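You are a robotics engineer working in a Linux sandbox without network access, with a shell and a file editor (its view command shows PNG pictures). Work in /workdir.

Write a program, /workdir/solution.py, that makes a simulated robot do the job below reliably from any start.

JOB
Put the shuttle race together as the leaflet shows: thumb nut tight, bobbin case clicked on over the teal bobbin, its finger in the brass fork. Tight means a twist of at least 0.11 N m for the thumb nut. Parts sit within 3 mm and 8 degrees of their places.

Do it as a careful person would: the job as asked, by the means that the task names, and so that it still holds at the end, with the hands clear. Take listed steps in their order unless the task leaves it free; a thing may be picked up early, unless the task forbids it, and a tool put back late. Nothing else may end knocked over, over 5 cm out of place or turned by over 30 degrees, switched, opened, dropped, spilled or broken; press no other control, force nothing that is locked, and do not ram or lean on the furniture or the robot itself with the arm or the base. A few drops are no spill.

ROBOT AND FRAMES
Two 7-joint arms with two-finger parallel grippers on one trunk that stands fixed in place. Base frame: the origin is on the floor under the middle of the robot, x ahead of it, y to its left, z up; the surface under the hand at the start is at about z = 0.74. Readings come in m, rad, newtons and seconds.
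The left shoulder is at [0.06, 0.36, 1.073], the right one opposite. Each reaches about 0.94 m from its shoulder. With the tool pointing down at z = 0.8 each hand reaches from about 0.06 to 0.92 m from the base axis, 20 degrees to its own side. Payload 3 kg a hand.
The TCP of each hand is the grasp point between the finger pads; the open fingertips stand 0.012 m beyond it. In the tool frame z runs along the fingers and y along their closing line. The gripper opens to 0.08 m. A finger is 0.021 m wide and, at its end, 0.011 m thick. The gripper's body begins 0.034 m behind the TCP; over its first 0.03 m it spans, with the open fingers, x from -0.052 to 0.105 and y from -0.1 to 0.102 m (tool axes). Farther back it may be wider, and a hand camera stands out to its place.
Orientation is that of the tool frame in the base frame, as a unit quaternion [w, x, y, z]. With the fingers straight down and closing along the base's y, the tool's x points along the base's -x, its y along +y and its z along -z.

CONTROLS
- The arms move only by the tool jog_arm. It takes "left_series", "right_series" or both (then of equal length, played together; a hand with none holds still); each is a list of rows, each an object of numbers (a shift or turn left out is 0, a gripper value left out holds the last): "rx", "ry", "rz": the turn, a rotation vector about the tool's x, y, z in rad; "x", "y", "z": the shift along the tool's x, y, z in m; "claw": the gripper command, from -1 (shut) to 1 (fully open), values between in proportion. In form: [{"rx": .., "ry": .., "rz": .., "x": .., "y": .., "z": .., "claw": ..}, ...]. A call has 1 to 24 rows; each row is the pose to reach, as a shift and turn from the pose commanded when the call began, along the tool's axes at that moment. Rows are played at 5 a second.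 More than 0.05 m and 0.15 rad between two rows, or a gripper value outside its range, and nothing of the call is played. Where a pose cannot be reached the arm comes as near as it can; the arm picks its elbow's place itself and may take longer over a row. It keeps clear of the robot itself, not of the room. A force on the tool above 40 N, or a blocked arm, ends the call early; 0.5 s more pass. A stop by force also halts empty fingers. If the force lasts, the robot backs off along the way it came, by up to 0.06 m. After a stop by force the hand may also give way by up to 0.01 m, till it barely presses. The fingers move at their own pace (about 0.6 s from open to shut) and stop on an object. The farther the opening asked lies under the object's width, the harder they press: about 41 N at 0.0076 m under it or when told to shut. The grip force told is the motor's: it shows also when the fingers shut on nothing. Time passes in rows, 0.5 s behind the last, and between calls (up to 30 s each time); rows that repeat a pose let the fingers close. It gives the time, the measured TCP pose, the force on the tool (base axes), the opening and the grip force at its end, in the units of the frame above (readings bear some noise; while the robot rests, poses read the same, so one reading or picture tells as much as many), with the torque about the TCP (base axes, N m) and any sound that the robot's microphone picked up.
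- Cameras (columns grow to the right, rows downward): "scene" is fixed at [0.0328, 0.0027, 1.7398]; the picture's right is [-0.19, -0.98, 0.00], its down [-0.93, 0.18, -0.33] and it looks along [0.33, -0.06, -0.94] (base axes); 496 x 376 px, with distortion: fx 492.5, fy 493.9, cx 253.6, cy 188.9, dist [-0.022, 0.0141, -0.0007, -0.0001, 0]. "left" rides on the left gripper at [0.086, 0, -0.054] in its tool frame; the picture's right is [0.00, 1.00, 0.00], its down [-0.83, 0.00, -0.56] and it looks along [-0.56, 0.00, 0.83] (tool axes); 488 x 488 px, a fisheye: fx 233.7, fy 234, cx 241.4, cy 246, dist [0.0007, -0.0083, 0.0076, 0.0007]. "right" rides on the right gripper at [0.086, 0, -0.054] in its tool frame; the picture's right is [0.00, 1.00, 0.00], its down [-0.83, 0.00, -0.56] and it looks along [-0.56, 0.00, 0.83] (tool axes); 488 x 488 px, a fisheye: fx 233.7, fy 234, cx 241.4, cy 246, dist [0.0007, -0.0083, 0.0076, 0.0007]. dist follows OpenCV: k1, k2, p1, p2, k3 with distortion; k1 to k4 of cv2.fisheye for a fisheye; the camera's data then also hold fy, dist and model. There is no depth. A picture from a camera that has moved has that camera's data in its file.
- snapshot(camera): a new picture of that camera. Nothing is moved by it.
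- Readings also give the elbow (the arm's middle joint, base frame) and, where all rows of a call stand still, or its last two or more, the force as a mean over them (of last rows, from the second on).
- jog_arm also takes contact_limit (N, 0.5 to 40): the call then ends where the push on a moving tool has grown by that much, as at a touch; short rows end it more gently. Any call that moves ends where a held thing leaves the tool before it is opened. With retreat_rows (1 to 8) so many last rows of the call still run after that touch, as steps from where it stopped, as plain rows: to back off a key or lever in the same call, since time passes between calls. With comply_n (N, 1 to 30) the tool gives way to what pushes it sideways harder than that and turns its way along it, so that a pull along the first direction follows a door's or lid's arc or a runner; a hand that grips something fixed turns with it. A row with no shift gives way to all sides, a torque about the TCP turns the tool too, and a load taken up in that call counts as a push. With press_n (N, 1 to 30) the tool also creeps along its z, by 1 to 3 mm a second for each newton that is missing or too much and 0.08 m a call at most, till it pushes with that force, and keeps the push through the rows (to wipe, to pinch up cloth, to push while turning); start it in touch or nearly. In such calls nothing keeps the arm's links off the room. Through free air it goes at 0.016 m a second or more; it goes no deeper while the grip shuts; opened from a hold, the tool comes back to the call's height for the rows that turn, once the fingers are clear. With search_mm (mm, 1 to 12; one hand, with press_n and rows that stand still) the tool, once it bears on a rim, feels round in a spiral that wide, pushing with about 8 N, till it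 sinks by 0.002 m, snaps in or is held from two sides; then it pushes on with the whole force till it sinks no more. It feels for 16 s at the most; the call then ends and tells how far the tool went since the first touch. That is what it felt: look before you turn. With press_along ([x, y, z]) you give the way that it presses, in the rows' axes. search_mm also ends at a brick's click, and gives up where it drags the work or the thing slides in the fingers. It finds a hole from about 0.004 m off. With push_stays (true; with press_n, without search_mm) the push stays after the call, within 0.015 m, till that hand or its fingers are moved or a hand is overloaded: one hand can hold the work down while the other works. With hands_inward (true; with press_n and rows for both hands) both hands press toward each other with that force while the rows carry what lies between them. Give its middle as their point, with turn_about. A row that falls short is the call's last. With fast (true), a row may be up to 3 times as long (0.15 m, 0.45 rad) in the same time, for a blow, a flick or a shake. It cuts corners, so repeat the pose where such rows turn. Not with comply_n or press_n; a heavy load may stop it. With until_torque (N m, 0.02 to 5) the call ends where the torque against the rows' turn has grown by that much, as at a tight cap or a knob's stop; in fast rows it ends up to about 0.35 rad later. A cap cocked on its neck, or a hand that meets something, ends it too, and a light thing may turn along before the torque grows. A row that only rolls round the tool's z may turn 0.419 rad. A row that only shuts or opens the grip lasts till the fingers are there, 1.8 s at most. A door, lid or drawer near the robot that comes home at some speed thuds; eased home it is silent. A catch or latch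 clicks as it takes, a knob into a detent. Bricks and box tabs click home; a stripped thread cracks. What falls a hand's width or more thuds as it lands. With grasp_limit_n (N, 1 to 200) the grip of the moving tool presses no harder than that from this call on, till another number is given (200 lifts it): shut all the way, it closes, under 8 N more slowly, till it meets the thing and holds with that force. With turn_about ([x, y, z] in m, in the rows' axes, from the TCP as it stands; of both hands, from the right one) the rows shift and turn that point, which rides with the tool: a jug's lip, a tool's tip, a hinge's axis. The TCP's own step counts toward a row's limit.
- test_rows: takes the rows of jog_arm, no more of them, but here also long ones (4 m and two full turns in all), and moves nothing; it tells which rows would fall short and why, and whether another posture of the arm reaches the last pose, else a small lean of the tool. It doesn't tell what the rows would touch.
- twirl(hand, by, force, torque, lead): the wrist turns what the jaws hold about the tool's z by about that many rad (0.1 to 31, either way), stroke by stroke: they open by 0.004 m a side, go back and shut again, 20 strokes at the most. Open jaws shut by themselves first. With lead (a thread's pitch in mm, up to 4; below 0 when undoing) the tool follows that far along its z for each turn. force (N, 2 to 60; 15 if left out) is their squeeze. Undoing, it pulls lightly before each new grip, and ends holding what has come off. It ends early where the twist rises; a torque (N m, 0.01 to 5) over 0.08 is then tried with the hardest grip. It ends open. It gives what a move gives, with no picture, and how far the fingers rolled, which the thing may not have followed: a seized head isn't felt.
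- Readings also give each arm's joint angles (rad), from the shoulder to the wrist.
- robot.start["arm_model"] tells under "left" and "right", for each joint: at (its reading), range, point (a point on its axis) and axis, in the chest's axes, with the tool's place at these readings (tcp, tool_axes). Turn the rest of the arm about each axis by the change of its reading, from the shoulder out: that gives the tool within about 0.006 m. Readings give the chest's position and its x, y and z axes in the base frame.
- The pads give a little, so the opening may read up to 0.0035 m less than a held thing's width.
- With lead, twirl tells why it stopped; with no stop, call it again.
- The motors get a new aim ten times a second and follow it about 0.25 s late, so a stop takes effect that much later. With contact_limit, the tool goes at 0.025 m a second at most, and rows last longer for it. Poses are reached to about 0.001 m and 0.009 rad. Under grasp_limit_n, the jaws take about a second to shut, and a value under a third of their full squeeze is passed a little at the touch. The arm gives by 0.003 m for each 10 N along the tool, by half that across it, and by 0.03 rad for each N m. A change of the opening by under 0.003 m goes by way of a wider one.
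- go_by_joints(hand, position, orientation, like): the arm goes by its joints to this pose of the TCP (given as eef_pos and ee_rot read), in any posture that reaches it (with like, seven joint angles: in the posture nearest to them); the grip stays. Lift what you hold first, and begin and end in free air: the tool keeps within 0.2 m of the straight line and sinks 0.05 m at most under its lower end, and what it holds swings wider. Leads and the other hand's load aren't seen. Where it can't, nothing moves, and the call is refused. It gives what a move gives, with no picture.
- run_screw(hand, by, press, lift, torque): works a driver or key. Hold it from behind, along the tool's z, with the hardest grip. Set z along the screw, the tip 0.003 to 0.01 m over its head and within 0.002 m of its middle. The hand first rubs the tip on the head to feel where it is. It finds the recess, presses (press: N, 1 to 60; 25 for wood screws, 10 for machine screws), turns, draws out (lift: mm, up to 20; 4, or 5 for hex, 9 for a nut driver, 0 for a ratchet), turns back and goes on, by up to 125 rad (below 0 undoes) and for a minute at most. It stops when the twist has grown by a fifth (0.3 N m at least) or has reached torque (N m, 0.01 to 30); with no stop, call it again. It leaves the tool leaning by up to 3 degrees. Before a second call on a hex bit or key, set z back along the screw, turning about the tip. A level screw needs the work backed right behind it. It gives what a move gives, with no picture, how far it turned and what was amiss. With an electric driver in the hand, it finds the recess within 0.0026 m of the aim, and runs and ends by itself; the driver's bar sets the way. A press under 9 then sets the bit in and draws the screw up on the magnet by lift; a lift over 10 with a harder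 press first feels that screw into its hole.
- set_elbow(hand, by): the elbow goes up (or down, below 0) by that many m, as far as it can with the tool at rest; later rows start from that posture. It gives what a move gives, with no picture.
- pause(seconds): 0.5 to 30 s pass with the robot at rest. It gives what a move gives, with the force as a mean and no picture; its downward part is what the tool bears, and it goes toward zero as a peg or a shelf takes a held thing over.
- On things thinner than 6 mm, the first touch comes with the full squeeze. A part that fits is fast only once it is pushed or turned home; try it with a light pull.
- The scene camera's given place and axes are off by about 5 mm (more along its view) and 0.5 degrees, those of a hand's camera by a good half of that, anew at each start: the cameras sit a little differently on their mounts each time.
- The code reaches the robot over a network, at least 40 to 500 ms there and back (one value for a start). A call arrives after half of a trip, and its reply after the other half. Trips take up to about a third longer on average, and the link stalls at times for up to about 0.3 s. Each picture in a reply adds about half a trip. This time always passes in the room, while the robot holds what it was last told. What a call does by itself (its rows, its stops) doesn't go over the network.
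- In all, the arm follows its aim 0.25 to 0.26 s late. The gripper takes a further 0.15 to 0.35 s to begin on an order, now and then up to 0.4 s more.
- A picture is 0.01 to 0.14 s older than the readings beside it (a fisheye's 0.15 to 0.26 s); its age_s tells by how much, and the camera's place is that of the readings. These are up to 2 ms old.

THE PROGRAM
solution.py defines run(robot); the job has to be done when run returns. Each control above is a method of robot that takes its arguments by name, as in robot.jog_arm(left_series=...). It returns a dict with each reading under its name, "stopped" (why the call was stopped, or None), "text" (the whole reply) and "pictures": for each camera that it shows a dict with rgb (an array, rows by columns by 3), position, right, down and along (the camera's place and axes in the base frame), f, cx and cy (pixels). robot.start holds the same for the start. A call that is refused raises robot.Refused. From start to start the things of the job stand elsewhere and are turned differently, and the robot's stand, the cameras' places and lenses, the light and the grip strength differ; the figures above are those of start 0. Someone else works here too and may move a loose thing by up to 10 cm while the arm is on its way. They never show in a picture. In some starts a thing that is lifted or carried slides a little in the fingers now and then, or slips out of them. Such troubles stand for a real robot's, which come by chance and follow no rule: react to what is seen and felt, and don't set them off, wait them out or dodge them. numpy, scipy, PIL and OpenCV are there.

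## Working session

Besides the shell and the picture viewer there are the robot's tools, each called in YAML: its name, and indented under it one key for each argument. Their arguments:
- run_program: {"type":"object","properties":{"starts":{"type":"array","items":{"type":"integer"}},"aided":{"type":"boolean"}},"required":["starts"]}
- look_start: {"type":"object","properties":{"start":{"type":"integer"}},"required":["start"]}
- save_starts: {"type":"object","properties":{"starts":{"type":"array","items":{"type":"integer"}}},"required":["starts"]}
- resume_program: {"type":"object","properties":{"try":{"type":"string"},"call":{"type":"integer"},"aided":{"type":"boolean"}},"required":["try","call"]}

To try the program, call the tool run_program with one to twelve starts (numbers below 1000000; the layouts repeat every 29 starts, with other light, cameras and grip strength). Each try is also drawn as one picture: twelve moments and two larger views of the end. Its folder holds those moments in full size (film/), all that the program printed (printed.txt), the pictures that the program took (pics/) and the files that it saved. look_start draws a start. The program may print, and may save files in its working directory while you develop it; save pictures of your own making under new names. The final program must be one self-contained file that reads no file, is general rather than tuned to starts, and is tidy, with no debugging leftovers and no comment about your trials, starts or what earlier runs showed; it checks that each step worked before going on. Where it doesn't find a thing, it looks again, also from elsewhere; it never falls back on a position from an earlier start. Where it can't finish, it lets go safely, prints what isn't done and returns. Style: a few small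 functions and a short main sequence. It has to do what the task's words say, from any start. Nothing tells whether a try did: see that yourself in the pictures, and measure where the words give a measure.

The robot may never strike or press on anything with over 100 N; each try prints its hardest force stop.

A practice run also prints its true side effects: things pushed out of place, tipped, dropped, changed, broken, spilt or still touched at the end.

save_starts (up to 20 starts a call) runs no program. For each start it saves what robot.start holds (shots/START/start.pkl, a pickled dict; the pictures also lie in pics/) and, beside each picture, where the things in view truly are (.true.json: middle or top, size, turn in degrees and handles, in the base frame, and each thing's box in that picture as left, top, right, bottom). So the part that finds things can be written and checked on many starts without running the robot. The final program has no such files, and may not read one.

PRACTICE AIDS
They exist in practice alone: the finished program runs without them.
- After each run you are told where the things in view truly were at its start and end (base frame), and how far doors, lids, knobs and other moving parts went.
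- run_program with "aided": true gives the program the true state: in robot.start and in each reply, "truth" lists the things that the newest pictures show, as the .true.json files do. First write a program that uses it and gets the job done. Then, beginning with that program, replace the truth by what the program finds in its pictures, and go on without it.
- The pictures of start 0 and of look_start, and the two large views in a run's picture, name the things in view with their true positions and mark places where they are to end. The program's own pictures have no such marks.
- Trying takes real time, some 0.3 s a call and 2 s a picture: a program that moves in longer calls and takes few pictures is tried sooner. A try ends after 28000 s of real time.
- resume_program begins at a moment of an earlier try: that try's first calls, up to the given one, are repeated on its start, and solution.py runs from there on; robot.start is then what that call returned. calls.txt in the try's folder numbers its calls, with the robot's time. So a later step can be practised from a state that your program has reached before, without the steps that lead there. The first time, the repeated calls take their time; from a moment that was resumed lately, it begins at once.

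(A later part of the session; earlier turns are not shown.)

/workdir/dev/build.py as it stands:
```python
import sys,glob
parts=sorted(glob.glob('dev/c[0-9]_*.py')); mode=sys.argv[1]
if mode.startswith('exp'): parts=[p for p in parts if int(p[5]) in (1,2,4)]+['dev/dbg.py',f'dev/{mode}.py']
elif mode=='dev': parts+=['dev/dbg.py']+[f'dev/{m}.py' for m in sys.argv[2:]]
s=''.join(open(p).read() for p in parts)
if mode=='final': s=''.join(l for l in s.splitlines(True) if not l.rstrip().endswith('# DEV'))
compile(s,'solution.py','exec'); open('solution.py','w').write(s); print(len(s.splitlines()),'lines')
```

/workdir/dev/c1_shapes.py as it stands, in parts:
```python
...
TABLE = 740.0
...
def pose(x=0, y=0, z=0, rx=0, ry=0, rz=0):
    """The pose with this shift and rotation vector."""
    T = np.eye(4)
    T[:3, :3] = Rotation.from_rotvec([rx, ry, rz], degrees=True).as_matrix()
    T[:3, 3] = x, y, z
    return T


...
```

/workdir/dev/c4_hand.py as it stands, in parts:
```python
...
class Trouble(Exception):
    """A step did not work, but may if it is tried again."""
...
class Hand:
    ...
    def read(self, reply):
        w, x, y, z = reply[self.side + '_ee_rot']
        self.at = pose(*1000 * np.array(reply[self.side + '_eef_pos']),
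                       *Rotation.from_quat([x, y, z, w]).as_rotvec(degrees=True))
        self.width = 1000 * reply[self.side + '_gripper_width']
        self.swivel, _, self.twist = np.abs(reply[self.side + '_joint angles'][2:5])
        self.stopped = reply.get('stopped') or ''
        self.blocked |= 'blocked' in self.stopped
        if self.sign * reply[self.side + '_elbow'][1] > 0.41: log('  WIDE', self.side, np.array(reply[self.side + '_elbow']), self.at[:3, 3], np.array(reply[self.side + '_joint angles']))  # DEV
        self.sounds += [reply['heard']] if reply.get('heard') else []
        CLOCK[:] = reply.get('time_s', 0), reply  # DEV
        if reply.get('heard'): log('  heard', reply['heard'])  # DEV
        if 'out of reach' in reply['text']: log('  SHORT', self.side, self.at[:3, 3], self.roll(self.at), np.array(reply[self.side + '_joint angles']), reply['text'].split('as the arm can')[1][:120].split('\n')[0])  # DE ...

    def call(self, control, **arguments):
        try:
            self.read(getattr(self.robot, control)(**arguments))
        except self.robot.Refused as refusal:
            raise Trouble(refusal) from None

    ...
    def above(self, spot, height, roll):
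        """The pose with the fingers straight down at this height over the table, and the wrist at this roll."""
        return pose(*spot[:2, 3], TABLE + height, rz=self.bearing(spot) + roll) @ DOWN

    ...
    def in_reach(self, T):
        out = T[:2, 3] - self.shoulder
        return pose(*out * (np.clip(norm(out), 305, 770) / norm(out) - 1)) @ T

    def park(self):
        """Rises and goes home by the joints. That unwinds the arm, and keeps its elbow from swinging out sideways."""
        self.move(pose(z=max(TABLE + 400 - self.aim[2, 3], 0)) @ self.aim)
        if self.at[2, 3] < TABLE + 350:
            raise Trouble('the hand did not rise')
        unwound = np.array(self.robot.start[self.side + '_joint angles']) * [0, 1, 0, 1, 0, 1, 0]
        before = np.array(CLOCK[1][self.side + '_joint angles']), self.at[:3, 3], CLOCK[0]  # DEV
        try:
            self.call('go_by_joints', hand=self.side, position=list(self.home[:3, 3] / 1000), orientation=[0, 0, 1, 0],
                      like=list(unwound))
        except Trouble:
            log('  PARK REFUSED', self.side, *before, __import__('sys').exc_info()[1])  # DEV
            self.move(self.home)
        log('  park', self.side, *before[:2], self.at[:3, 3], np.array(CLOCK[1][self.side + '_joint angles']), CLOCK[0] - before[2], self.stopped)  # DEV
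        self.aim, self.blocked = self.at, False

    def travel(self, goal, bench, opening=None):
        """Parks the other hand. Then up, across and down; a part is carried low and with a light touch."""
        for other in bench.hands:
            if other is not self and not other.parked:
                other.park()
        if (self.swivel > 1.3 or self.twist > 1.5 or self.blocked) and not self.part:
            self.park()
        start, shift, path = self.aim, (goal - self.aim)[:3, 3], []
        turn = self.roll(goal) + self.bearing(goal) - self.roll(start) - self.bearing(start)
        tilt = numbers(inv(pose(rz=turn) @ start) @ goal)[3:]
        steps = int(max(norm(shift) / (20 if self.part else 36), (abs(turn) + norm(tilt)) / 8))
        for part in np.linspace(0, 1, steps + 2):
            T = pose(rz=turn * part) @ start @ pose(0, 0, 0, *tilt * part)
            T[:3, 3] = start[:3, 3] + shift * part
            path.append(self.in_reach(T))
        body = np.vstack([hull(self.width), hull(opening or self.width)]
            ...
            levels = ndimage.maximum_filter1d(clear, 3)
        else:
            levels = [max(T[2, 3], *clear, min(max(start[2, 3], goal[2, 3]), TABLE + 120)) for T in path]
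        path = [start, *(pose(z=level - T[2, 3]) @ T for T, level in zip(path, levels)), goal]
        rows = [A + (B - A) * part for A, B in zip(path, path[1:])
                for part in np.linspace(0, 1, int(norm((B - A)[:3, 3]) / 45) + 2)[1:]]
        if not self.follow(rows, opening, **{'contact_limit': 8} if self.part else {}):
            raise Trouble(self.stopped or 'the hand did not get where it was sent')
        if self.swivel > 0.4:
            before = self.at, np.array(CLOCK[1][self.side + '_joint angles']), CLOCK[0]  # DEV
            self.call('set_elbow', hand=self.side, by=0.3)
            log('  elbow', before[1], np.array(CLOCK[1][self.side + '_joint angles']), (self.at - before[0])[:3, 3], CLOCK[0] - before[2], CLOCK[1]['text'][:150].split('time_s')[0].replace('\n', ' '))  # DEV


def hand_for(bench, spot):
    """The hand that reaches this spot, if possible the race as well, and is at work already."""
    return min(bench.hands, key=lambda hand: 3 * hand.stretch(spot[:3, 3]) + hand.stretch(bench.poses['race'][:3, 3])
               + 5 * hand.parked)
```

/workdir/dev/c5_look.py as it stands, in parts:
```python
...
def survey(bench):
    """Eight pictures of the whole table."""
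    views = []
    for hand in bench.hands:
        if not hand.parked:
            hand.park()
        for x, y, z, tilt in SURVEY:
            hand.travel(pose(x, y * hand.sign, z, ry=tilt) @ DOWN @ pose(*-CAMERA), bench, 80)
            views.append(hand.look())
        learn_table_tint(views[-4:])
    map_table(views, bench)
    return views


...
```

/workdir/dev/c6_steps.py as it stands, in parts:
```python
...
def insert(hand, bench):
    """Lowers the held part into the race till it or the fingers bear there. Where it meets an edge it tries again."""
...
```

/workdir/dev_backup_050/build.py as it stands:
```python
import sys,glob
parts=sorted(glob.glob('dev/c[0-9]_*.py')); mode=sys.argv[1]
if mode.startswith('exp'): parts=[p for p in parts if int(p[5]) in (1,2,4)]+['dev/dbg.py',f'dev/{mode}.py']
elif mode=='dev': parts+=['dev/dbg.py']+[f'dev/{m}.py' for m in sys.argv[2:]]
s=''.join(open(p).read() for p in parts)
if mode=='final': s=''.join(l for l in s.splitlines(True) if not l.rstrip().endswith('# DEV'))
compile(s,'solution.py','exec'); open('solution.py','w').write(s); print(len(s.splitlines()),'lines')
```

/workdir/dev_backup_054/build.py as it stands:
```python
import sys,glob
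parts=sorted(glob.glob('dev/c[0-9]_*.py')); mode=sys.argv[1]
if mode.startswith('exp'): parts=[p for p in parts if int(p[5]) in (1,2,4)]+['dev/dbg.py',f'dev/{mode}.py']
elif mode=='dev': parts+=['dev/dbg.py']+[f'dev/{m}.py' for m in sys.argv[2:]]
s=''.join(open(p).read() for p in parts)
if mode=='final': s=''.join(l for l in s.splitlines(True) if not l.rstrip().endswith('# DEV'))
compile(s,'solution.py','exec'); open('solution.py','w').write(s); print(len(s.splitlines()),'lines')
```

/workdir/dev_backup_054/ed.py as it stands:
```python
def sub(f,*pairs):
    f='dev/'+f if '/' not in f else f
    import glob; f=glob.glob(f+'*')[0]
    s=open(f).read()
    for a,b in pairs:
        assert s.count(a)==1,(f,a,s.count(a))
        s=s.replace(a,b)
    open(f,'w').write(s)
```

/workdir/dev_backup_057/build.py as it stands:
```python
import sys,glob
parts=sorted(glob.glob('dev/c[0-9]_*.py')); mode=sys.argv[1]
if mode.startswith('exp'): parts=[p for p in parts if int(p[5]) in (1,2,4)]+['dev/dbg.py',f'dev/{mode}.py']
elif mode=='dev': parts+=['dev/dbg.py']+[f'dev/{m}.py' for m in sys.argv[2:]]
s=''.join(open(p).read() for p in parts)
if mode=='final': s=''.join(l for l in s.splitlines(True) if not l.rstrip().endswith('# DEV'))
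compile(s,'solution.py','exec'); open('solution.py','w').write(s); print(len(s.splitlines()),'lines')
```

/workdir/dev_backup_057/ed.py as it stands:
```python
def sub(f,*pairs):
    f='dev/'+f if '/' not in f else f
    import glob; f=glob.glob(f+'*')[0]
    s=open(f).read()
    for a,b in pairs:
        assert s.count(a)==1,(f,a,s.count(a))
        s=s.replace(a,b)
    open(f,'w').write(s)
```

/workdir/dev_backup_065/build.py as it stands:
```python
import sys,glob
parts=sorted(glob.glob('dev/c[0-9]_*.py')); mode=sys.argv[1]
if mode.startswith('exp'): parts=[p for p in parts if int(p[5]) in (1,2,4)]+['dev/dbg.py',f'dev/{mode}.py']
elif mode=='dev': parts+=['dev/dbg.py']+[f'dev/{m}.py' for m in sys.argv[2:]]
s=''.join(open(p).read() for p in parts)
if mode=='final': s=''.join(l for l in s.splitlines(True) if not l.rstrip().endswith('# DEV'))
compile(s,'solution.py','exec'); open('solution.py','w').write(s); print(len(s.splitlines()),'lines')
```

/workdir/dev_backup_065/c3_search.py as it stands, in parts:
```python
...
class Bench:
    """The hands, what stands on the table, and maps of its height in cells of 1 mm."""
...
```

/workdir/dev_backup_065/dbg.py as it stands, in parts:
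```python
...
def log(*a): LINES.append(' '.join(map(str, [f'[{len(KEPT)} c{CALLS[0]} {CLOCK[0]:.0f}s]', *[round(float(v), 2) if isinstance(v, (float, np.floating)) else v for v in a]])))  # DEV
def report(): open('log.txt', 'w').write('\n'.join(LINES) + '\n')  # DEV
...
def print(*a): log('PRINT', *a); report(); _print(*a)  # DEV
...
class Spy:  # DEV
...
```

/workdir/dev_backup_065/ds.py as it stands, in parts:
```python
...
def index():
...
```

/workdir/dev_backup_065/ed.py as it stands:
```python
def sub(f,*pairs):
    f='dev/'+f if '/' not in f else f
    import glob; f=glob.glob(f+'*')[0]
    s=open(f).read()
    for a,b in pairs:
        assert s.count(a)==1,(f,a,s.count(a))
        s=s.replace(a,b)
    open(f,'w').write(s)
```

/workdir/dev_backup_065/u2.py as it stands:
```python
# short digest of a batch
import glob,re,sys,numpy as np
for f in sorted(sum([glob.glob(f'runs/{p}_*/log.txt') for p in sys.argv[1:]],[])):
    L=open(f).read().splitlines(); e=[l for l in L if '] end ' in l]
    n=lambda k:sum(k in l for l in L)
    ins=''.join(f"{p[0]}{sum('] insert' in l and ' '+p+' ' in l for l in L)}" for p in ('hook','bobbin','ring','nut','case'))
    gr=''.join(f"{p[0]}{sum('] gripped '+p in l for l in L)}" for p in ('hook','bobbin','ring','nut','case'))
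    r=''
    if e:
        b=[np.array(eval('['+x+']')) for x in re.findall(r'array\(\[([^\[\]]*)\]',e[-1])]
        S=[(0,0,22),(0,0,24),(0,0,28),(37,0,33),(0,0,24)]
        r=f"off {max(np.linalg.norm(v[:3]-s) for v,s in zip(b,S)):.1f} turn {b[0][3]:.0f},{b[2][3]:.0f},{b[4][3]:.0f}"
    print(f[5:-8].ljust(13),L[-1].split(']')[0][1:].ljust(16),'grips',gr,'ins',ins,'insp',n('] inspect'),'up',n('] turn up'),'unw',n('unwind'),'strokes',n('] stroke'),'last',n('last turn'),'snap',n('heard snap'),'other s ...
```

```bash
cd /workdir; python3 - <<'E'
import sys; sys.path.insert(0,'dev')
from ed import sub
s=open('dev/c4_hand.py').read()
a=s.index('    def park(self):'); b=s.index('        start, shift, path = self.aim'); c=s.index('        if self.swivel > 0.4:'); d=s.index('\n\ndef hand_for')
head='''    def lift_elbow(self):
        if self.swivel > 0.4:
            self.call('set_elbow', hand=self.side, by=0.3)

    def cross(self, goal, bench, opening=None):
        """Up, across and down. A part is carried low and with a light touch."""
'''
tail='''
    def park(self, bench):
        """Rises over its own half of the table, and goes home from there by the joints. That unwinds the arm, and
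        keeps its elbow from swinging out sideways."""
        _, y, z = self.aim[:3, 3]
        with suppress(Trouble):
            self.lift_elbow()
            self.cross(pose(y=-y * (y * self.sign < 0), z=max(TABLE + 400 - z, 0)) @ self.aim, bench)
        if self.at[2, 3] < TABLE + 300:
            raise Trouble('the hand did not rise')
        unwound = np.array(self.robot.start[self.side + '_joint angles']) * [0, 1, 0, 1, 0, 1, 0]
        before = np.array(CLOCK[1][self.side + '_joint angles']), self.at[:3, 3], CLOCK[0]  # DEV
        try:
            self.call('go_by_joints', hand=self.side, position=list(self.home[:3, 3] / 1000), orientation=[0, 0, 1, 0],
                      like=list(unwound))
        except Trouble:
            log('  PARK REFUSED', self.side, *before, __import__('sys').exc_info()[1])  # DEV
            self.cross(self.home, bench)
        log('  park', self.side, *before[:2], self.at[:3, 3], np.array(CLOCK[1][self.side + '_joint angles']), CLOCK[0] - before[2], self.stopped)  # DEV
        self.aim, self.blocked = self.at, False

    def travel(self, goal, bench, opening=None):
        """Goes to a pose anywhere over the table, with the other hand out of the way and this arm not wound up."""
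        for other in bench.hands:
            if other is not self and not other.parked:
                other.park(bench)
        if (self.swivel > 1.3 or self.twist > 1.5 or self.blocked) and not self.part:
            self.park(bench)
        self.cross(goal, bench, opening)
        self.lift_elbow()
'''
open('dev/c4_hand.py','w').write(s[:a]+head+s[b:c]+tail+s[d:])
sub('c5',('hand.park()','hand.park(bench)'))
sub('c6',('hand.park()','hand.park(bench)'))
E
cat > dev/expP.py <<'E'


def run(robot):
    robot = Spy(robot)
    bench = Bench(robot)
    for hand in bench.hands:
        hand.park(bench)
    for hand in bench.hands:
        for x, y, roll, tilt in ((460, -300, 80, 0), (300, -330, -120, 0), (330, -380, 130, 0), (600, -150, -130, 0), (260, -100, 0, 0), (270, 250, 100, 0), (450, 0, 0, 50), (450, -200, 90, 50), (600, 100, -90, -28)):
            spot = pose(x, y * hand.sign)
            try:
                hand.travel(hand.in_reach(hand.above(spot, 130, roll) @ pose(ry=tilt)), bench, 80)
                hand.park(bench)
            except Trouble as t:
                print('TROUBLE', hand.side, x, y, roll, tilt, t)
    report()
E
python3 dev/build.py dev expP; sed -n '/def lift_elbow/,/def park/p' dev/c4_hand.py | cut -c1-150
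```

```text
1370 lines
    def lift_elbow(self):
        if self.swivel > 0.4:
            self.call('set_elbow', hand=self.side, by=0.3)

    def cross(self, goal, bench, opening=None):
        """Up, across and down. A part is carried low and with a light touch."""
        start, shift, path = self.aim, (goal - self.aim)[:3, 3], []
        turn = self.roll(goal) + self.bearing(goal) - self.roll(start) - self.bearing(start)
        tilt = numbers(inv(pose(rz=turn) @ start) @ goal)[3:]
        steps = int(max(norm(shift) / (20 if self.part else 36), (abs(turn) + norm(tilt)) / 8))
        for part in np.linspace(0, 1, steps + 2):
            T = pose(rz=turn * part) @ start @ pose(0, 0, 0, *tilt * part)
            T[:3, 3] = start[:3, 3] + shift * part
            path.append(self.in_reach(T))
        body = np.vstack([hull(self.width), hull(opening or self.width)]
                         + ([apply(self.hold, creases(SHAPES[self.part])[::8, :3])] if self.part else []))
        clear = [T[2, 3] + bench.headroom(apply(T, body)) for T in path]
        if self.part:
            levels = ndimage.maximum_filter1d(clear, 3)
        else:
            levels = [max(T[2, 3], *clear, min(max(start[2, 3], goal[2, 3]), TABLE + 120)) for T in path]
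        path = [start, *(pose(z=level - T[2, 3]) @ T for T, level in zip(path, levels)), goal]
        rows = [A + (B - A) * part for A, B in zip(path, path[1:])
                for part in np.linspace(0, 1, int(norm((B - A)[:3, 3]) / 45) + 2)[1:]]
        if not self.follow(rows, opening, **{'contact_limit': 8} if self.part else {}):
            raise Trouble(self.stopped or 'the hand did not get where it was sent')

    def park(self, bench):
```

run_program:
  starts: [1030]
  aided: true

```text
start 1030: the program ran to its end; ended at 220 s after 78 calls; force stops 0; side effects: none; picture: runs/072_start1030/film.png
truly, at the start (base frame, m): shuttle race middle [0.531, 0.156, 0.761], turned 43.0 degrees; shuttle hook middle [0.505, -0.059, 0.755], turned 50.0 degrees; teal bobbin middle [0.717, -0.062, 0.746], turned -139.0 degrees; race ring middle [0.475, -0.179, 0.753], turned -84.0 degrees; thumb nut middle [0.651, 0.134, 0.748], turned -171.0 degrees; bobbin case middle [0.656, -0.186, 0.749], turned -46.0 degrees; green long-sleeved top middle [0.803, -0.303, 0.769]; shuttle parts tray middle [0.575, -0.06, 0.747], turned -90.0 degrees
truly, at the end (base frame, m): shuttle race middle [0.531, 0.156, 0.761], turned 43.0 degrees; shuttle hook middle [0.505, -0.059, 0.755], turned 50.0 degrees; teal bobbin middle [0.717, -0.062, 0.746], turned -139.0 degrees; race ring middle [0.475, -0.179, 0.753], turned -84.0 degrees; thumb nut middle [0.651, 0.134, 0.748], turned -171.0 degrees; bobbin case middle [0.656, -0.186, 0.749], turned -46.0 degrees
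TROUBLE left 450 -200 90 50 the hand did not get where it was sent
TROUBLE right 270 250 100 0 the hand did not rise
TROUBLE right 450 0 0 50 the hand did not rise
TROUBLE right 450 -200 90 50 the hand did not rise
```

```bash
cd /workdir; d=$(ls -d runs/* | tail -1); grep -v "  jog" $d/log.txt | cut -c1-200
```

```text
[0 c2 3s]   park left [ 0.04 -0.53  0.01  2.42  0.01  1.25  0.04] [ 449.5  341.5 1139.7] [ 420.5  360.3 1379.7] [ 0.02 -0.47 -0.02  1.73 -0.01  1.88  0.01] 1.8 
[0 c4 7s]   park right [ 0.18  0.14  0.08  1.71 -0.01  1.29  0.27] [ 646.1 -204.  1139.7] [ 420.1 -359.9 1380.2] [ 0.03 -0.47 -0.02  1.73 -0.01  1.88  0.01] 1.7 
[0 c7 14s]   SHORT left [ 456.4 -297.   870.7] 79.77 [ 0.83  0.97  0.32  1.13 -0.29  1.09  0.73] : row 1
[0 c9 20s]   park left [ 0.4  -0.07  0.33  1.97  0.02  1.24  0.3 ] [ 459.5   -0.9 1140.2] [ 420.4  360.3 1380.1] [ 0.02 -0.47 -0.01  1.73 -0.    1.88  0.  ] 1.6 
[0 c12 28s]   SHORT left [ 299.5 -329.1  867.2] -119.7 [ 1.05  0.82  0.25  1.39 -0.23  0.97 -2.76] : row 1
[0 c14 36s]   park left [ 0.76 -0.39  0.19  2.29  0.07  1.24 -3.2 ] [ 303.5    0.2 1137.9] [ 420.3  360.5 1380.1] [-0.02 -0.47  0.01  1.73  0.01  1.87 -0.01] 5.1 
[0 c17 45s]   SHORT left [ 327.2 -364.2  867.7] 130.15 [ 1.09  0.98  0.2   1.09 -0.18  1.09  1.56] : row 1
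[0 c19 51s]   park left [ 0.77 -0.35  0.15  2.26  0.06  1.23  1.16] [ 323.3   -3.1 1138.4] [ 419.2  360.4 1379.6] [ 0.02 -0.47 -0.02  1.74 -0.01  1.88  0.01] 2.4 
[0 c23 66s]   park left [ 0.27  0.31  0.38  1.51 -0.12  1.35 -3.15] [ 601.1    0.6 1138.9] [ 420.5  360.2 1380.1] [-0.02 -0.47  0.01  1.73  0.01  1.88 -0.01] 5.0 
[0 c25 71s]   SHORT left [ 259.  -101.   869.6] 0.05 [ 0.64  0.24  0.51  2.39 -0.23  0.55 -0.62] : row 1
[0 c26 72s]   SHORT left [ 259.  -101.   869.5] 0.05 [ 0.64  0.24  0.51  2.39 -0.23  0.55 -0.62] : row 1
[0 c28 77s]   park left [ 0.6  -0.51  0.4   2.36  0.2   1.26 -1.06] [ 257.6    0.6 1140.9] [ 419.8  360.6 1379.9] [-0.02 -0.47  0.01  1.73  0.01  1.88 -0.01] 2.3 
[0 c30 82s]   SHORT left [329.  217.2 871.9] 100.51 [ 0.08 -0.32  0.52  3.01  0.38  0.43  0.72] : row 1
[0 c31 83s]   SHORT left [329.  217.2 871.9] 100.51 [ 0.08 -0.32  0.52  3.01  0.38  0.43  0.72] : row 1
[0 c33 88s]   park left [ 0.09 -0.87  0.3   2.6   0.23  1.39  0.73] [ 329.8  217.5 1140.7] [ 420.5  359.8 1380.1] [ 0.01 -0.47 -0.01  1.73  0.    1.88  0.  ] 2.2 
[0 c36 97s]   park left [ 0.64  0.4   0.4   1.42 -0.59  2.12 -0.56] [ 448.9    0.5 1139. ] [ 420.5  360.3 1380. ] [ 0.   -0.47 -0.    1.73  0.    1.88  0.  ] 2.2 
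[0 c37 102s]   SHORT left [ 447.9 -186.1  881.2] 89.52 [0.69 1.37 0.41 0.41 0.14 2.04 0.77] : row 23 (row 23: the arm is stretched; short by 0.017 m and 0.017 rad)
[0 c39 104s] PRINT TROUBLE left 450 -200 90 50 the hand did not get where it was sent
[0 c42 113s]   SHORT left [598.1 102.2 867.1] -90.14 [-0.01  0.66  0.43  1.71  0.07  1.2  -2.45] : row 1
[0 c43 114s]   SHORT left [597.6 101.8 867.2] -90.11 [ 0.2   0.62  0.19  1.7   0.22  1.21 -2.55] : row 1
[0 c45 121s]   park left [ 0.15  0.39  0.24  1.36  0.23  1.77 -2.41] [ 597.6  101.4 1138.9] [ 419.8  360.1 1380.4] [-0.02 -0.47  0.01  1.73  0.01  1.88 -0.01] 4.0 
[0 c49 135s]   park right [ 0.25 -0.08  0.47  1.97  0.04  1.24 -2.5 ] [ 459.3    0.4 1139.8] [ 419.8 -360.4 1379.8] [-0.03 -0.47  0.02  1.74  0.01  1.87 -0.01] 4.2 
[0 c52 143s]   SHORT right [300.3 330.1 871.9] -120.16 [ 0.96  0.83  0.37  1.4  -0.32  0.97  1.48] : row 1
[0 c54 149s]   park right [ 0.6  -0.42  0.33  2.3   0.14  1.24  0.93] [ 301.6   -0.6 1141. ] [ 420.4 -359.4 1380.1] [ 0.02 -0.47 -0.01  1.73 -0.01  1.88  0.01] 2.8 
[0 c57 160s]   SHORT right [325.9 362.8 869.4] 130.13 [ 1.05  0.97  0.27  1.11 -0.26  1.08 -2.95] : row 1
[0 c59 168s]   park right [ 0.68 -0.36  0.23  2.26  0.08  1.22 -3.41] [ 326.1    0.8 1138.5] [ 419.5 -359.6 1380.3] [ 0.   -0.47  0.    1.73  0.    1.88 -0.  ] 5.3 
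[0 c62 179s]   park right [ 0.23  0.31  0.42  1.51 -0.13  1.35  1.39] [ 601.7   -2.  1140.1] [ 419.8 -360.6 1380.2] [ 0.02 -0.47 -0.01  1.73 -0.    1.88  0.01] 2.7 
[0 c64 185s]   SHORT right [258.6  98.6 866.3] 0.02 [ 0.67  0.24  0.47  2.4  -0.21  0.54 -0.64] : row 1
[0 c65 186s]   SHORT right [258.6  98.6 866.3] 0.02 [ 0.67  0.24  0.47  2.4  -0.21  0.54 -0.64] : row 1
[0 c67 191s]   park right [ 0.63 -0.5   0.37  2.36  0.19  1.26 -1.05] [ 258.    -1.9 1139.3] [ 419.9 -360.4 1380.4] [-0.02 -0.47  0.01  1.73  0.01  1.88 -0.01] 2.1 
[0 c69 197s]   SHORT right [ 325.8 -221.4  870.3] 100.12 [ 0.82 -0.31 -0.44  3.03 -0.34  0.42 -2.31] : row 1
[0 c70 198s]   SHORT right [ 325.8 -221.4  870.3] 100.12 [ 0.82 -0.31 -0.44  3.03 -0.34  0.42 -2.31] : row 1
[0 c71 198s]   WIDE right [-0.03 -0.48  1.37] [ 326.6 -218.6  984.2] [ 0.76 -0.71 -0.3   2.94 -0.26  0.91 -2.33]
[0 c71 200s] PRINT TROUBLE right 270 250 100 0 the hand did not rise
[0 c72 200s]   WIDE right [-0.04 -0.49  1.35] [ 329.4 -217.5 1011.6] [ 0.76 -0.76 -0.29  2.89 -0.25  1.   -2.33]
[0 c72 202s] PRINT TROUBLE right 450 0 0 50 the hand did not rise
[0 c73 202s]   WIDE right [-0.05 -0.48  1.36] [ 328.4 -217.9 1018.7] [ 0.71 -0.76 -0.22  2.88 -0.19  1.02 -2.37]
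[0 c73 204s] PRINT TROUBLE right 450 -200 90 50 the hand did not rise
[0 c74 204s]   WIDE right [-0.07 -0.48  1.35] [ 327.3 -216.6 1081.2] [ 0.66 -0.82 -0.14  2.75 -0.13  1.21 -2.41]
[0 c75 211s]   park right [ 0.66 -0.82 -0.14  2.75 -0.13  1.21 -2.41] [ 327.3 -216.6 1081.2] [ 420.1 -360.2 1380.3] [-0.01 -0.47  0.    1.74  0.    1.87 -0.  ] 4.0 
[0 c78 220s]   park right [ 0.01 -0.04  0.52  2.04 -0.46  0.86  1.11] [ 600.5  -98.9 1140.6] [ 420.1 -360.2 1380.2] [-0.01 -0.47  0.01  1.73  0.01  1.88 -0.  ] 2.3 
```

```bash
cd /workdir; python3 - <<'E'
import sys; sys.path.insert(0,'dev')
from ed import sub
sub('c4',('''        out = T[:2, 3] - self.shoulder
        return pose(*out * (np.clip(norm(out), 305, 770) / norm(out) - 1)) @ T
''','''        """The nearest pose at this height at which the arm is not stretched and does not lean back."""
        out, nearest = T[:2, 3] - self.shoulder, np.interp(T[2, 3] - TABLE, (110, 400), (305, 480))
        return pose(*out * (np.clip(norm(out), nearest, 770) / norm(out) - 1)) @ T
'''),('''        _, y, z = self.aim[:3, 3]
        with suppress(Trouble):
            self.lift_elbow()
            self.cross(pose(y=-y * (y * self.sign < 0), z=max(TABLE + 400 - z, 0)) @ self.aim, bench)
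''','''        if self.parked:
            return
        _, y, z = self.aim[:3, 3]
        with suppress(Trouble):
            self.lift_elbow()
            self.cross(self.in_reach(pose(y=-y * (y * self.sign < 0), z=TABLE + 400 - z) @ self.aim), bench)
'''),('''            if other is not self and not other.parked:
''','''            if other is not self:
'''),("reply[self.side + '_elbow'][1] > 0.41","reply[self.side + '_elbow'][1] > 0.40"))
sub('c5',('''        if not hand.parked:
            hand.park(bench)
''','''        hand.park(bench)
'''))
E
cat > dev/expP.py <<'E'


def run(robot):
    robot = Spy(robot)
    bench = Bench(robot)
    for hand in bench.hands:
        hand.park(bench)
    hand = bench.hands[1]
    for tour in ([(460, -300, 80, 130)], [(330, -380, 130, 130)], [(260, -100, 0, 130)], [(270, 250, 100, 130)], [(270, 200, -100, 90), (270, 200, 0, 206), (270, 200, 0, 266), (270, 200, 0, 356)],
                 [(400, -300, 0, 90), (290, 250, 0, 90), (290, 250, 50, 206), (300, 100, 0, 266)], [(400, -300, 0, 90), (290, 330, 0, 266)], [(600, -100, 0, 90), (280, 150, 0, 206)], [(300, 400, 0, 90)]):
        try:
            for x, y, roll, height in tour:
                hand.travel(hand.in_reach(hand.above(pose(x, y * hand.sign), height, roll)), bench, 80)
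                log('at', hand.at[:3, 3], np.array(CLOCK[1]['right_elbow']))
            hand.park(bench)
        except Trouble as t:
            print('TROUBLE', hand.side, tour, t)
    report()
E
python3 dev/build.py dev expP
```

```text
1374 lines
```

run_program:
  starts: [1030]
  aided: true

```text
start 1030: the program ran to its end; ended at 148 s after 55 calls; force stops 0; side effects: none; picture: runs/073_start1030/film.png
truly, at the start (base frame, m): shuttle race middle [0.531, 0.156, 0.761], turned 43.0 degrees; shuttle hook middle [0.505, -0.059, 0.755], turned 50.0 degrees; teal bobbin middle [0.717, -0.062, 0.746], turned -139.0 degrees; race ring middle [0.475, -0.179, 0.753], turned -84.0 degrees; thumb nut middle [0.651, 0.134, 0.748], turned -171.0 degrees; bobbin case middle [0.656, -0.186, 0.749], turned -46.0 degrees; green long-sleeved top middle [0.803, -0.303, 0.769]; shuttle parts tray middle [0.575, -0.06, 0.747], turned -90.0 degrees
truly, at the end (base frame, m): shuttle race middle [0.531, 0.156, 0.761], turned 43.0 degrees; shuttle hook middle [0.505, -0.059, 0.755], turned 50.0 degrees; teal bobbin middle [0.717, -0.062, 0.746], turned -139.0 degrees; race ring middle [0.475, -0.179, 0.753], turned -84.0 degrees; thumb nut middle [0.651, 0.134, 0.748], turned -171.0 degrees; bobbin case middle [0.656, -0.186, 0.749], turned -46.0 degrees
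```

```bash
cd /workdir; d=$(ls -d runs/* | tail -1); grep -v "  jog\|SHORT.*row 1$" $d/log.txt | cut -c1-125
```

```text
[0 c2 3s]   park left [ 0.04 -0.25  0.01  2.16  0.    1.22  0.04] [ 539.6  338.  1138.9] [ 419.9  360.1 1379.7] [ 0.02 -0.47 
[0 c4 7s]   park right [ 0.18  0.14  0.08  1.71 -0.01  1.29  0.27] [ 646.2 -204.6 1140. ] [ 419.8 -359.8 1380. ] [ 0.03 -0.47
[0 c7 15s] at [461.2 299.9 872.8] [ 0.24 -0.11  1.18]
[0 c9 22s]   park right [ 0.44 -0.07  0.28  1.97  0.02  1.23 -2.5 ] [ 461.9   -0.3 1140.9] [ 420.  -359.6 1380.4] [-0.03 -0.4
[0 c12 33s] at [322.3 362.4 872.5] [ 0.2  -0.09  1.18]
[0 c15 43s]   park right [ 0.72 -0.25  0.19  2.16  0.05  1.23 -3.39] [ 346.4   25.7 1140. ] [ 420.6 -359.8 1381.2] [-0.01 -0.
[0 c17 49s] at [260.8 101.9 870.1] [ 0.16 -0.24  1.36]
[0 c20 54s]   park right [ 0.54 -0.28  0.48  2.15  0.14  1.24 -0.99] [ 293.3   61.8 1142.5] [ 420.5 -360.5 1380.2] [-0.01 -0.
[0 c22 61s] at [ 336.8 -215.9  871.2] [ 0.06 -0.37  1.4 ]
[0 c24 68s]   park right [ 0.57 -0.25 -0.08  2.17 -0.03  1.23 -2.51] [ 483.5 -137.5 1138. ] [ 420.4 -360.5 1380.5] [-0.02 -0.
[0 c26 74s] at [ 299.7 -178.   828.8] [ 0.09 -0.31  1.39]
[0 c27 77s] at [ 346.4 -142.6  945.6] [ 0.03 -0.37  1.4 ]
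[0 c28 78s] at [ 375.6 -119.7 1005.5] [ 0.02 -0.37  1.4 ]
[0 c29 80s] at [ 419.1  -85.5 1095.1] [ 0.04 -0.36  1.4 ]
[0 c31 84s]   park right [ 0.52 -0.25  0.12  2.17  0.03  1.23 -0.81] [ 441.6  -70.5 1138.4] [ 420.3 -359.6 1380.1] [ 0.03 -0.
[0 c34 93s] at [399.3 298.9 830.6] [ 0.23 -0.11  1.2 ]
[0 c35 97s] at [ 337.2 -230.4  829.2] [ 0.11 -0.34  1.39]
[0 c36 100s] at [ 387.9 -203.9  945.7] [ 0.03 -0.38  1.4 ]
[0 c37 102s] at [ 329.7  -64.6 1005.6] [ 0.02 -0.37  1.4 ]
[0 c39 106s]   park right [ 0.56 -0.26  0.24  2.16  0.07  1.23 -0.84] [ 384.4   -6.2 1140.4] [ 419.6 -360.  1380.4] [ 0.   -0
[0 c42 114s] at [398.1 300.4 828.9] [ 0.23 -0.11  1.2 ]
[0 c43 119s] at [ 454.9 -307.8 1005.7] [ 0.03 -0.37  1.4 ]
[0 c45 123s]   park right [ 0.2  -0.24 -0.07  2.16 -0.02  1.22 -0.77] [ 536.7 -297.  1139.5] [ 420.9 -359.9 1380. ] [ 0.03 -0
[0 c47 129s] at [598.2  98.2 827.4] [ 0.31 -0.21  1.23]
[0 c49 133s] at [ 320.4 -108.2  946.8] [ 0.   -0.35  1.39]
[0 c52 139s]   park right [ 0.35 -0.27  0.38  2.16  0.11  1.23 -0.87] [ 406.3  -29.5 1139. ] [ 419.3 -360.4 1380.4] [-0.02 -0
[0 c53 143s] at [ 358.5 -413.7  830.3] [ 0.11 -0.38  1.39]
[0 c55 148s]   park right [ 0.01 -0.25 -0.16  2.17 -0.05  1.23 -0.75] [ 532.4 -439.5 1137.9] [ 419.8 -360.3 1380. ] [-0.03 -0
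```

```bash
cd /workdir; python3 dev/build.py dev
```

```text
1356 lines
```

run_program:
  starts: [1019,1029,1043,1058,1072,1024,1059,27,17,1111]
  aided: true

```text
start 1019: the program ran to its end; ended at 699 s after 348 calls; force stops 0; side effects: none; picture: runs/074_start1019/film.png
truly, at the start (base frame, m): shuttle race middle [0.468, 0.323, 0.761], turned 174.0 degrees; shuttle hook middle [0.395, -0.196, 0.749], turned -32.0 degrees; teal bobbin middle [0.421, 0.135, 0.746], turned 168.0 degrees; race ring middle [0.524, 0.004, 0.759], turned 166.0 degrees; thumb nut middle [0.507, 0.135, 0.748], turned 0.0 degrees; bobbin case middle [0.592, 0.092, 0.749], turned -14.0 degrees; leaflet middle [0.766, 0.082, 0.873], turned -81.0 degrees; shuttle parts tray middle [0.44, -0.04, 0.747], turned -92.0 degrees; green long-sleeved top middle [0.703, -0.303, 0.769]; yellow t-shirt middle [0.706, 0.499, 0.777]
truly, at the end (base frame, m): shuttle race middle [0.468, 0.323, 0.761], turned 173.0 degrees; shuttle hook middle [0.468, 0.32, 0.771], turned 172.0 degrees; race ring middle [0.469, 0.323, 0.774], turned 173.0 degrees; thumb nut middle [0.431, 0.328, 0.781], turned 2.0 degrees; bobbin case middle [0.468, 0.318, 0.773], turned 173.0 degrees
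The shuttle race is together.

start 1029: the program ran to its end; ended at 912 s after 438 calls; force stops 0; side effects: none; picture: runs/074_start1029/film.png
truly, at the start (base frame, m): shuttle race middle [0.375, 0.329, 0.761], turned 95.0 degrees; shuttle hook middle [0.412, -0.094, 0.755], turned -143.0 degrees; teal bobbin middle [0.309, 0.238, 0.746], turned 66.0 degrees; race ring middle [0.348, 0.197, 0.746], turned -4.0 degrees; thumb nut middle [0.507, -0.187, 0.748], turned 143.0 degrees; bobbin case middle [0.286, -0.047, 0.749], turned -164.0 degrees; yellow t-shirt middle [0.656, 0.499, 0.777]; leaflet middle [0.664, 0.124, 0.873], turned -83.0 degrees; shuttle parts tray middle [0.425, -0.06, 0.747], turned -90.0 degrees
truly, at the end (base frame, m): shuttle race middle [0.375, 0.329, 0.761], turned 95.0 degrees; shuttle hook middle [0.372, 0.329, 0.771], turned 95.0 degrees; race ring middle [0.375, 0.329, 0.774], turned 95.0 degrees; thumb nut middle [0.372, 0.366, 0.781], turned 175.0 degrees; bobbin case middle [0.37, 0.329, 0.773], turned 96.0 degrees
Looking again: stopped in row 4 (right hand): the held thing left the tool; the commanded pose is now the measured one.
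Looking again: stopped in row 7 (right hand): the held thing left the tool; the commanded pose is now the measured one.
The shuttle race is together.

start 1043: the program ran to its end; ended at 733 s after 412 calls; force stops 0; side effects: none; picture: runs/074_start1043/film.png
truly, at the start (base frame, m): shuttle race middle [0.471, 0.304, 0.761], turned 179.0 degrees; shuttle hook middle [0.5, 0.1, 0.749], turned 177.0 degrees; teal bobbin middle [0.402, 0.21, 0.746], turned 91.0 degrees; race ring middle [0.342, 0.021, 0.757], turned 57.0 degrees; thumb nut middle [0.346, 0.139, 0.748], turned 64.0 degrees; bobbin case middle [0.36, -0.143, 0.755], turned -38.0 degrees; leaflet middle [0.709, 0.088, 0.873], turned -92.0 degrees; shuttle parts tray middle [0.425, -0.06, 0.747], turned -90.0 degrees; yellow t-shirt middle [0.656, 0.499, 0.777]; green long-sleeved top middle [0.653, -0.303, 0.769]
truly, at the end (base frame, m): shuttle race middle [0.456, 0.401, 0.761], turned 176.0 degrees; shuttle hook middle [0.456, 0.397, 0.771], turned 175.0 degrees; race ring middle [0.456, 0.401, 0.774], turned 176.0 degrees; thumb nut middle [0.419, 0.403, 0.781], turned 57.0 degrees; bobbin case middle [0.456, 0.395, 0.773], turned 177.0 degrees
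Looking again: stopped in row 6 (left hand): the held thing left the tool; the commanded pose is now the measured one.
Looking again: stopped in row 4 (left hand): the held thing left the tool; the commanded pose is now the measured one.
The shuttle race is together.

start 1058: the program ran to its end; ended at 1039 s after 585 calls; force stops 0; side effects: none; picture: runs/074_start1058/film.png
truly, at the start (base frame, m): shuttle race middle [0.374, 0.329, 0.761], turned 95.0 degrees; shuttle hook middle [0.412, -0.093, 0.755], turned -143.0 degrees; teal bobbin middle [0.309, 0.238, 0.746], turned 66.0 degrees; race ring middle [0.348, 0.197, 0.746], turned -4.0 degrees; thumb nut middle [0.507, -0.187, 0.748], turned 143.0 degrees; bobbin case middle [0.286, -0.047, 0.749], turned -164.0 degrees; shuttle parts tray middle [0.425, -0.06, 0.747], turned -90.0 degrees; leaflet middle [0.664, 0.124, 0.873], turned -83.0 degrees; yellow t-shirt middle [0.656, 0.5, 0.777]
truly, at the end (base frame, m): shuttle race middle [0.376, 0.33, 0.761], turned 93.0 degrees; shuttle hook middle [0.373, 0.33, 0.771], turned 95.0 degrees; race ring middle [0.376, 0.331, 0.774], turned 93.0 degrees; thumb nut middle [0.374, 0.367, 0.781], turned 10.0 degrees; bobbin case middle [0.37, 0.33, 0.773], turned 89.0 degrees
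Looking again: the ring does not go in.
Looking again: the case slid to the fingertips.
Looking again: the case did not come up.
The shuttle race is together.

start 1072: the program ran to its end; ended at 649 s after 360 calls; force stops 0; side effects: none; picture: runs/074_start1072/film.png
truly, at the start (base frame, m): shuttle race middle [0.471, 0.304, 0.761], turned 179.0 degrees; shuttle hook middle [0.5, 0.1, 0.749], turned 177.0 degrees; teal bobbin middle [0.402, 0.21, 0.746], turned 91.0 degrees; race ring middle [0.342, 0.021, 0.757], turned 57.0 degrees; thumb nut middle [0.346, 0.139, 0.748], turned 64.0 degrees; bobbin case middle [0.36, -0.143, 0.755], turned -38.0 degrees; leaflet middle [0.709, 0.088, 0.873], turned -92.0 degrees; shuttle parts tray middle [0.425, -0.06, 0.747], turned -90.0 degrees; yellow t-shirt middle [0.656, 0.499, 0.777]
truly, at the end (base frame, m): shuttle race middle [0.471, 0.304, 0.761], turned 178.0 degrees; shuttle hook middle [0.471, 0.3, 0.771], turned 177.0 degrees; race ring middle [0.472, 0.304, 0.774], turned 178.0 degrees; thumb nut middle [0.434, 0.305, 0.781], turned 69.0 degrees; bobbin case middle [0.471, 0.298, 0.773], turned 179.0 degrees
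The shuttle race is together.

start 1024: the program ran to its end; ended at 559 s after 325 calls; force stops 0; side effects: none; picture: runs/074_start1024/film.png
truly, at the start (base frame, m): shuttle race middle [0.426, 0.225, 0.761], turned 4.0 degrees; shuttle hook middle [0.331, -0.139, 0.749], turned -51.0 degrees; teal bobbin middle [0.57, 0.196, 0.746], turned 155.0 degrees; race ring middle [0.351, 0.125, 0.746], turned 156.0 degrees; thumb nut middle [0.568, 0.074, 0.748], turned -159.0 degrees; bobbin case middle [0.463, 0.029, 0.755], turned 40.0 degrees; leaflet middle [0.724, 0.063, 0.873], turned -82.0 degrees; shuttle parts tray middle [0.479, -0.072, 0.747], turned -92.0 degrees; green long-sleeved top middle [0.703, -0.303, 0.769]; yellow t-shirt middle [0.706, 0.5, 0.777]
truly, at the end (base frame, m): shuttle race middle [0.426, 0.225, 0.761], turned 3.0 degrees; shuttle hook middle [0.426, 0.228, 0.771], turned 1.0 degrees; race ring middle [0.426, 0.225, 0.774], turned 3.0 degrees; thumb nut middle [0.463, 0.227, 0.781], turned -173.0 degrees; bobbin case middle [0.426, 0.231, 0.773], turned 2.0 degrees
truly, parts that move: mailer left front ear turns from 90 (shut) to 0 (open) degrees: -0 at the start, -0 to -0 on the way, -0 at the end; mailer front wall turns from 90 (shut) to 0 (open) degrees: 0 at the start, 0 to 0 on the way, 0 at the end
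The shuttle race is together.

start 1059: the program ran to its end; ended at 662 s after 360 calls; force stops 0; side effects: none; picture: runs/074_start1059/film.png
truly, at the start (base frame, m): shuttle race middle [0.531, 0.156, 0.761], turned 43.0 degrees; shuttle hook middle [0.505, -0.059, 0.755], turned 50.0 degrees; teal bobbin middle [0.717, -0.062, 0.746], turned -139.0 degrees; race ring middle [0.475, -0.179, 0.753], turned -84.0 degrees; thumb nut middle [0.651, 0.134, 0.748], turned -171.0 degrees; bobbin case middle [0.656, -0.186, 0.749], turned -46.0 degrees; shuttle parts tray middle [0.575, -0.06, 0.747], turned -90.0 degrees; green long-sleeved top middle [0.803, -0.303, 0.769]
truly, at the end (base frame, m): shuttle race middle [0.53, 0.156, 0.761], turned 44.0 degrees; shuttle hook middle [0.528, 0.159, 0.771], turned 44.0 degrees; teal bobbin middle [0.531, 0.157, 0.77], turned -114.0 degrees; race ring middle [0.53, 0.157, 0.774], turned 44.0 degrees; thumb nut middle [0.557, 0.182, 0.781], turned 130.0 degrees; bobbin case middle [0.527, 0.161, 0.773], turned 43.0 degrees
The shuttle race is together.

start 27: the program ran to its end; ended at 673 s after 354 calls; force stops 0; side effects: none; picture: runs/074_start27/film.png
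truly, at the start (base frame, m): shuttle race middle [0.347, 0.207, 0.761], turned 74.0 degrees; shuttle hook middle [0.307, -0.249, 0.749], turned 13.0 degrees; teal bobbin middle [0.356, 0.032, 0.746], turned 104.0 degrees; race ring middle [0.392, -0.062, 0.756], turned -95.0 degrees; thumb nut middle [0.313, -0.006, 0.748], turned 32.0 degrees; bobbin case middle [0.4, -0.316, 0.749], turned 90.0 degrees; yellow t-shirt middle [0.656, 0.399, 0.777]; shuttle parts tray middle [0.428, -0.148, 0.747], turned -90.0 degrees; leaflet middle [0.671, -0.014, 0.873], turned -96.0 degrees
truly, at the end (base frame, m): shuttle race middle [0.347, 0.207, 0.761], turned 74.0 degrees; shuttle hook middle [0.343, 0.208, 0.771], turned 75.0 degrees; race ring middle [0.347, 0.207, 0.774], turned 74.0 degrees; thumb nut middle [0.357, 0.242, 0.781], turned 12.0 degrees; bobbin case middle [0.341, 0.209, 0.773], turned 75.0 degrees
Looking again: the hook is no longer there.
The shuttle race is together.

start 17: the program ran to its end; ended at 747 s after 378 calls; force stops 0; side effects: none; picture: runs/074_start17/film.png
truly, at the start (base frame, m): shuttle race middle [0.465, 0.223, 0.761], turned 105.0 degrees; shuttle hook middle [0.647, -0.133, 0.749], turned -108.0 degrees; teal bobbin middle [0.458, -0.059, 0.752], turned 116.0 degrees; race ring middle [0.5, 0.061, 0.746], turned -145.0 degrees; thumb nut middle [0.394, 0.07, 0.748], turned -12.0 degrees; bobbin case middle [0.547, -0.095, 0.755], turned -41.0 degrees; shuttle parts tray middle [0.525, -0.11, 0.747], turned -90.0 degrees; yellow t-shirt middle [0.756, 0.449, 0.777]
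truly, at the end (base frame, m): shuttle race middle [0.465, 0.223, 0.761], turned 105.0 degrees; shuttle hook middle [0.462, 0.223, 0.771], turned 103.0 degrees; race ring middle [0.465, 0.223, 0.774], turned 106.0 degrees; thumb nut middle [0.455, 0.259, 0.781], turned -17.0 degrees; bobbin case middle [0.459, 0.222, 0.773], turned 105.0 degrees
The shuttle race is together.

start 1111: the program ran to its end; ended at 575 s after 320 calls; force stops 0; side effects: none; picture: runs/074_start1111/film.png
truly, at the start (base frame, m): shuttle race middle [0.426, 0.225, 0.761], turned 4.0 degrees; shuttle hook middle [0.331, -0.139, 0.749], turned -51.0 degrees; teal bobbin middle [0.57, 0.196, 0.746], turned 155.0 degrees; race ring middle [0.351, 0.125, 0.746], turned 156.0 degrees; thumb nut middle [0.568, 0.074, 0.748], turned -159.0 degrees; bobbin case middle [0.463, 0.029, 0.755], turned 40.0 degrees; shuttle parts tray middle [0.479, -0.072, 0.747], turned -92.0 degrees; leaflet middle [0.724, 0.063, 0.873], turned -82.0 degrees; yellow t-shirt middle [0.706, 0.5, 0.777]
truly, at the end (base frame, m): shuttle race middle [0.426, 0.225, 0.761], turned 3.0 degrees; shuttle hook middle [0.425, 0.228, 0.771], turned 2.0 degrees; race ring middle [0.426, 0.225, 0.774], turned 2.0 degrees; thumb nut middle [0.463, 0.227, 0.781], turned 170.0 degrees; bobbin case middle [0.425, 0.231, 0.773], turned 2.0 degrees
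The shuttle race is together.
```

```bash
cd /workdir; n=$(ls runs | tail -1 | cut -c1-3); python3 dev/u2.py $n | cut -c1-190; grep -h "WIDE right\|REFUSED\|blocked\|would meet" runs/${n}_*/log.txt | cut -c1-200 | head -20
```

```text
074_start1019 61 c348 699s     grips h1b1r1n1c1 ins h2b1r1n1c4 insp 12 up 0 park 5 wide 10 refused 0 blk 0 strokes 12 last 1 snap 1 other sounds 0 off 1.0 turn -1,-0,-0 |
074_start1024 58 c325 559s     grips h1b1r1n1c1 ins h1b1r1n2c1 insp 12 up 0 park 5 wide 0 refused 0 blk 0 strokes 12 last 1 snap 1 other sounds 0 off 0.8 turn -2,0,-1 |
074_start1029 75 c438 912s     grips h1b1r1n1c4 ins h1b1r1n1c4 insp 16 up 2 park 12 wide 18 refused 0 blk 0 strokes 12 last 1 snap 1 other sounds 0 off 1.0 turn 0,0,1 | stopped in row 4 (rig
074_start1043 77 c412 733s     grips h1b1r1n1c3 ins h2b2r1n1c1 insp 14 up 0 park 7 wide 18 refused 0 blk 0 strokes 12 last 1 snap 1 other sounds 0 off 1.0 turn -1,-0,1 | stopped in row 6 (le
074_start1058 99 c585 1039s    grips h1b1r2n1c4 ins h1b1r11n4c13 insp 16 up 0 park 8 wide 18 refused 0 blk 0 strokes 12 last 1 snap 1 other sounds 0 off 1.0 turn 2,0,-4 | the ring does not g
074_start1059 62 c360 662s     grips h1b1r1n1c1 ins h1b1r1n1c6 insp 12 up 0 park 8 wide 0 refused 0 blk 0 strokes 12 last 1 snap 1 other sounds 0 off 1.4 turn -0,-0,-1 |
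074_start1072 63 c360 649s     grips h1b1r1n1c1 ins h3b1r2n1c4 insp 12 up 0 park 5 wide 4 refused 0 blk 0 strokes 12 last 1 snap 1 other sounds 0 off 1.0 turn -1,-0,1 |
074_start1111 58 c320 575s     grips h1b1r1n1c1 ins h2b1r1n1c1 insp 12 up 0 park 5 wide 0 refused 0 blk 0 strokes 12 last 1 snap 1 other sounds 0 off 1.1 turn -1,-1,-1 |
074_start17   65 c378 747s     grips h1b1r1n1c1 ins h3b1r1n4c4 insp 12 up 0 park 7 wide 0 refused 0 blk 0 strokes 12 last 1 snap 1 other sounds 0 off 1.0 turn -2,1,-0 |
074_start27   63 c354 673s     grips h1b1r1n1c1 ins h1b1r1n1c2 insp 14 up 0 park 6 wide 0 refused 0 blk 0 strokes 12 last 1 snap 1 other sounds 0 off 1.0 turn 1,0,1 | the hook is no longer t
```

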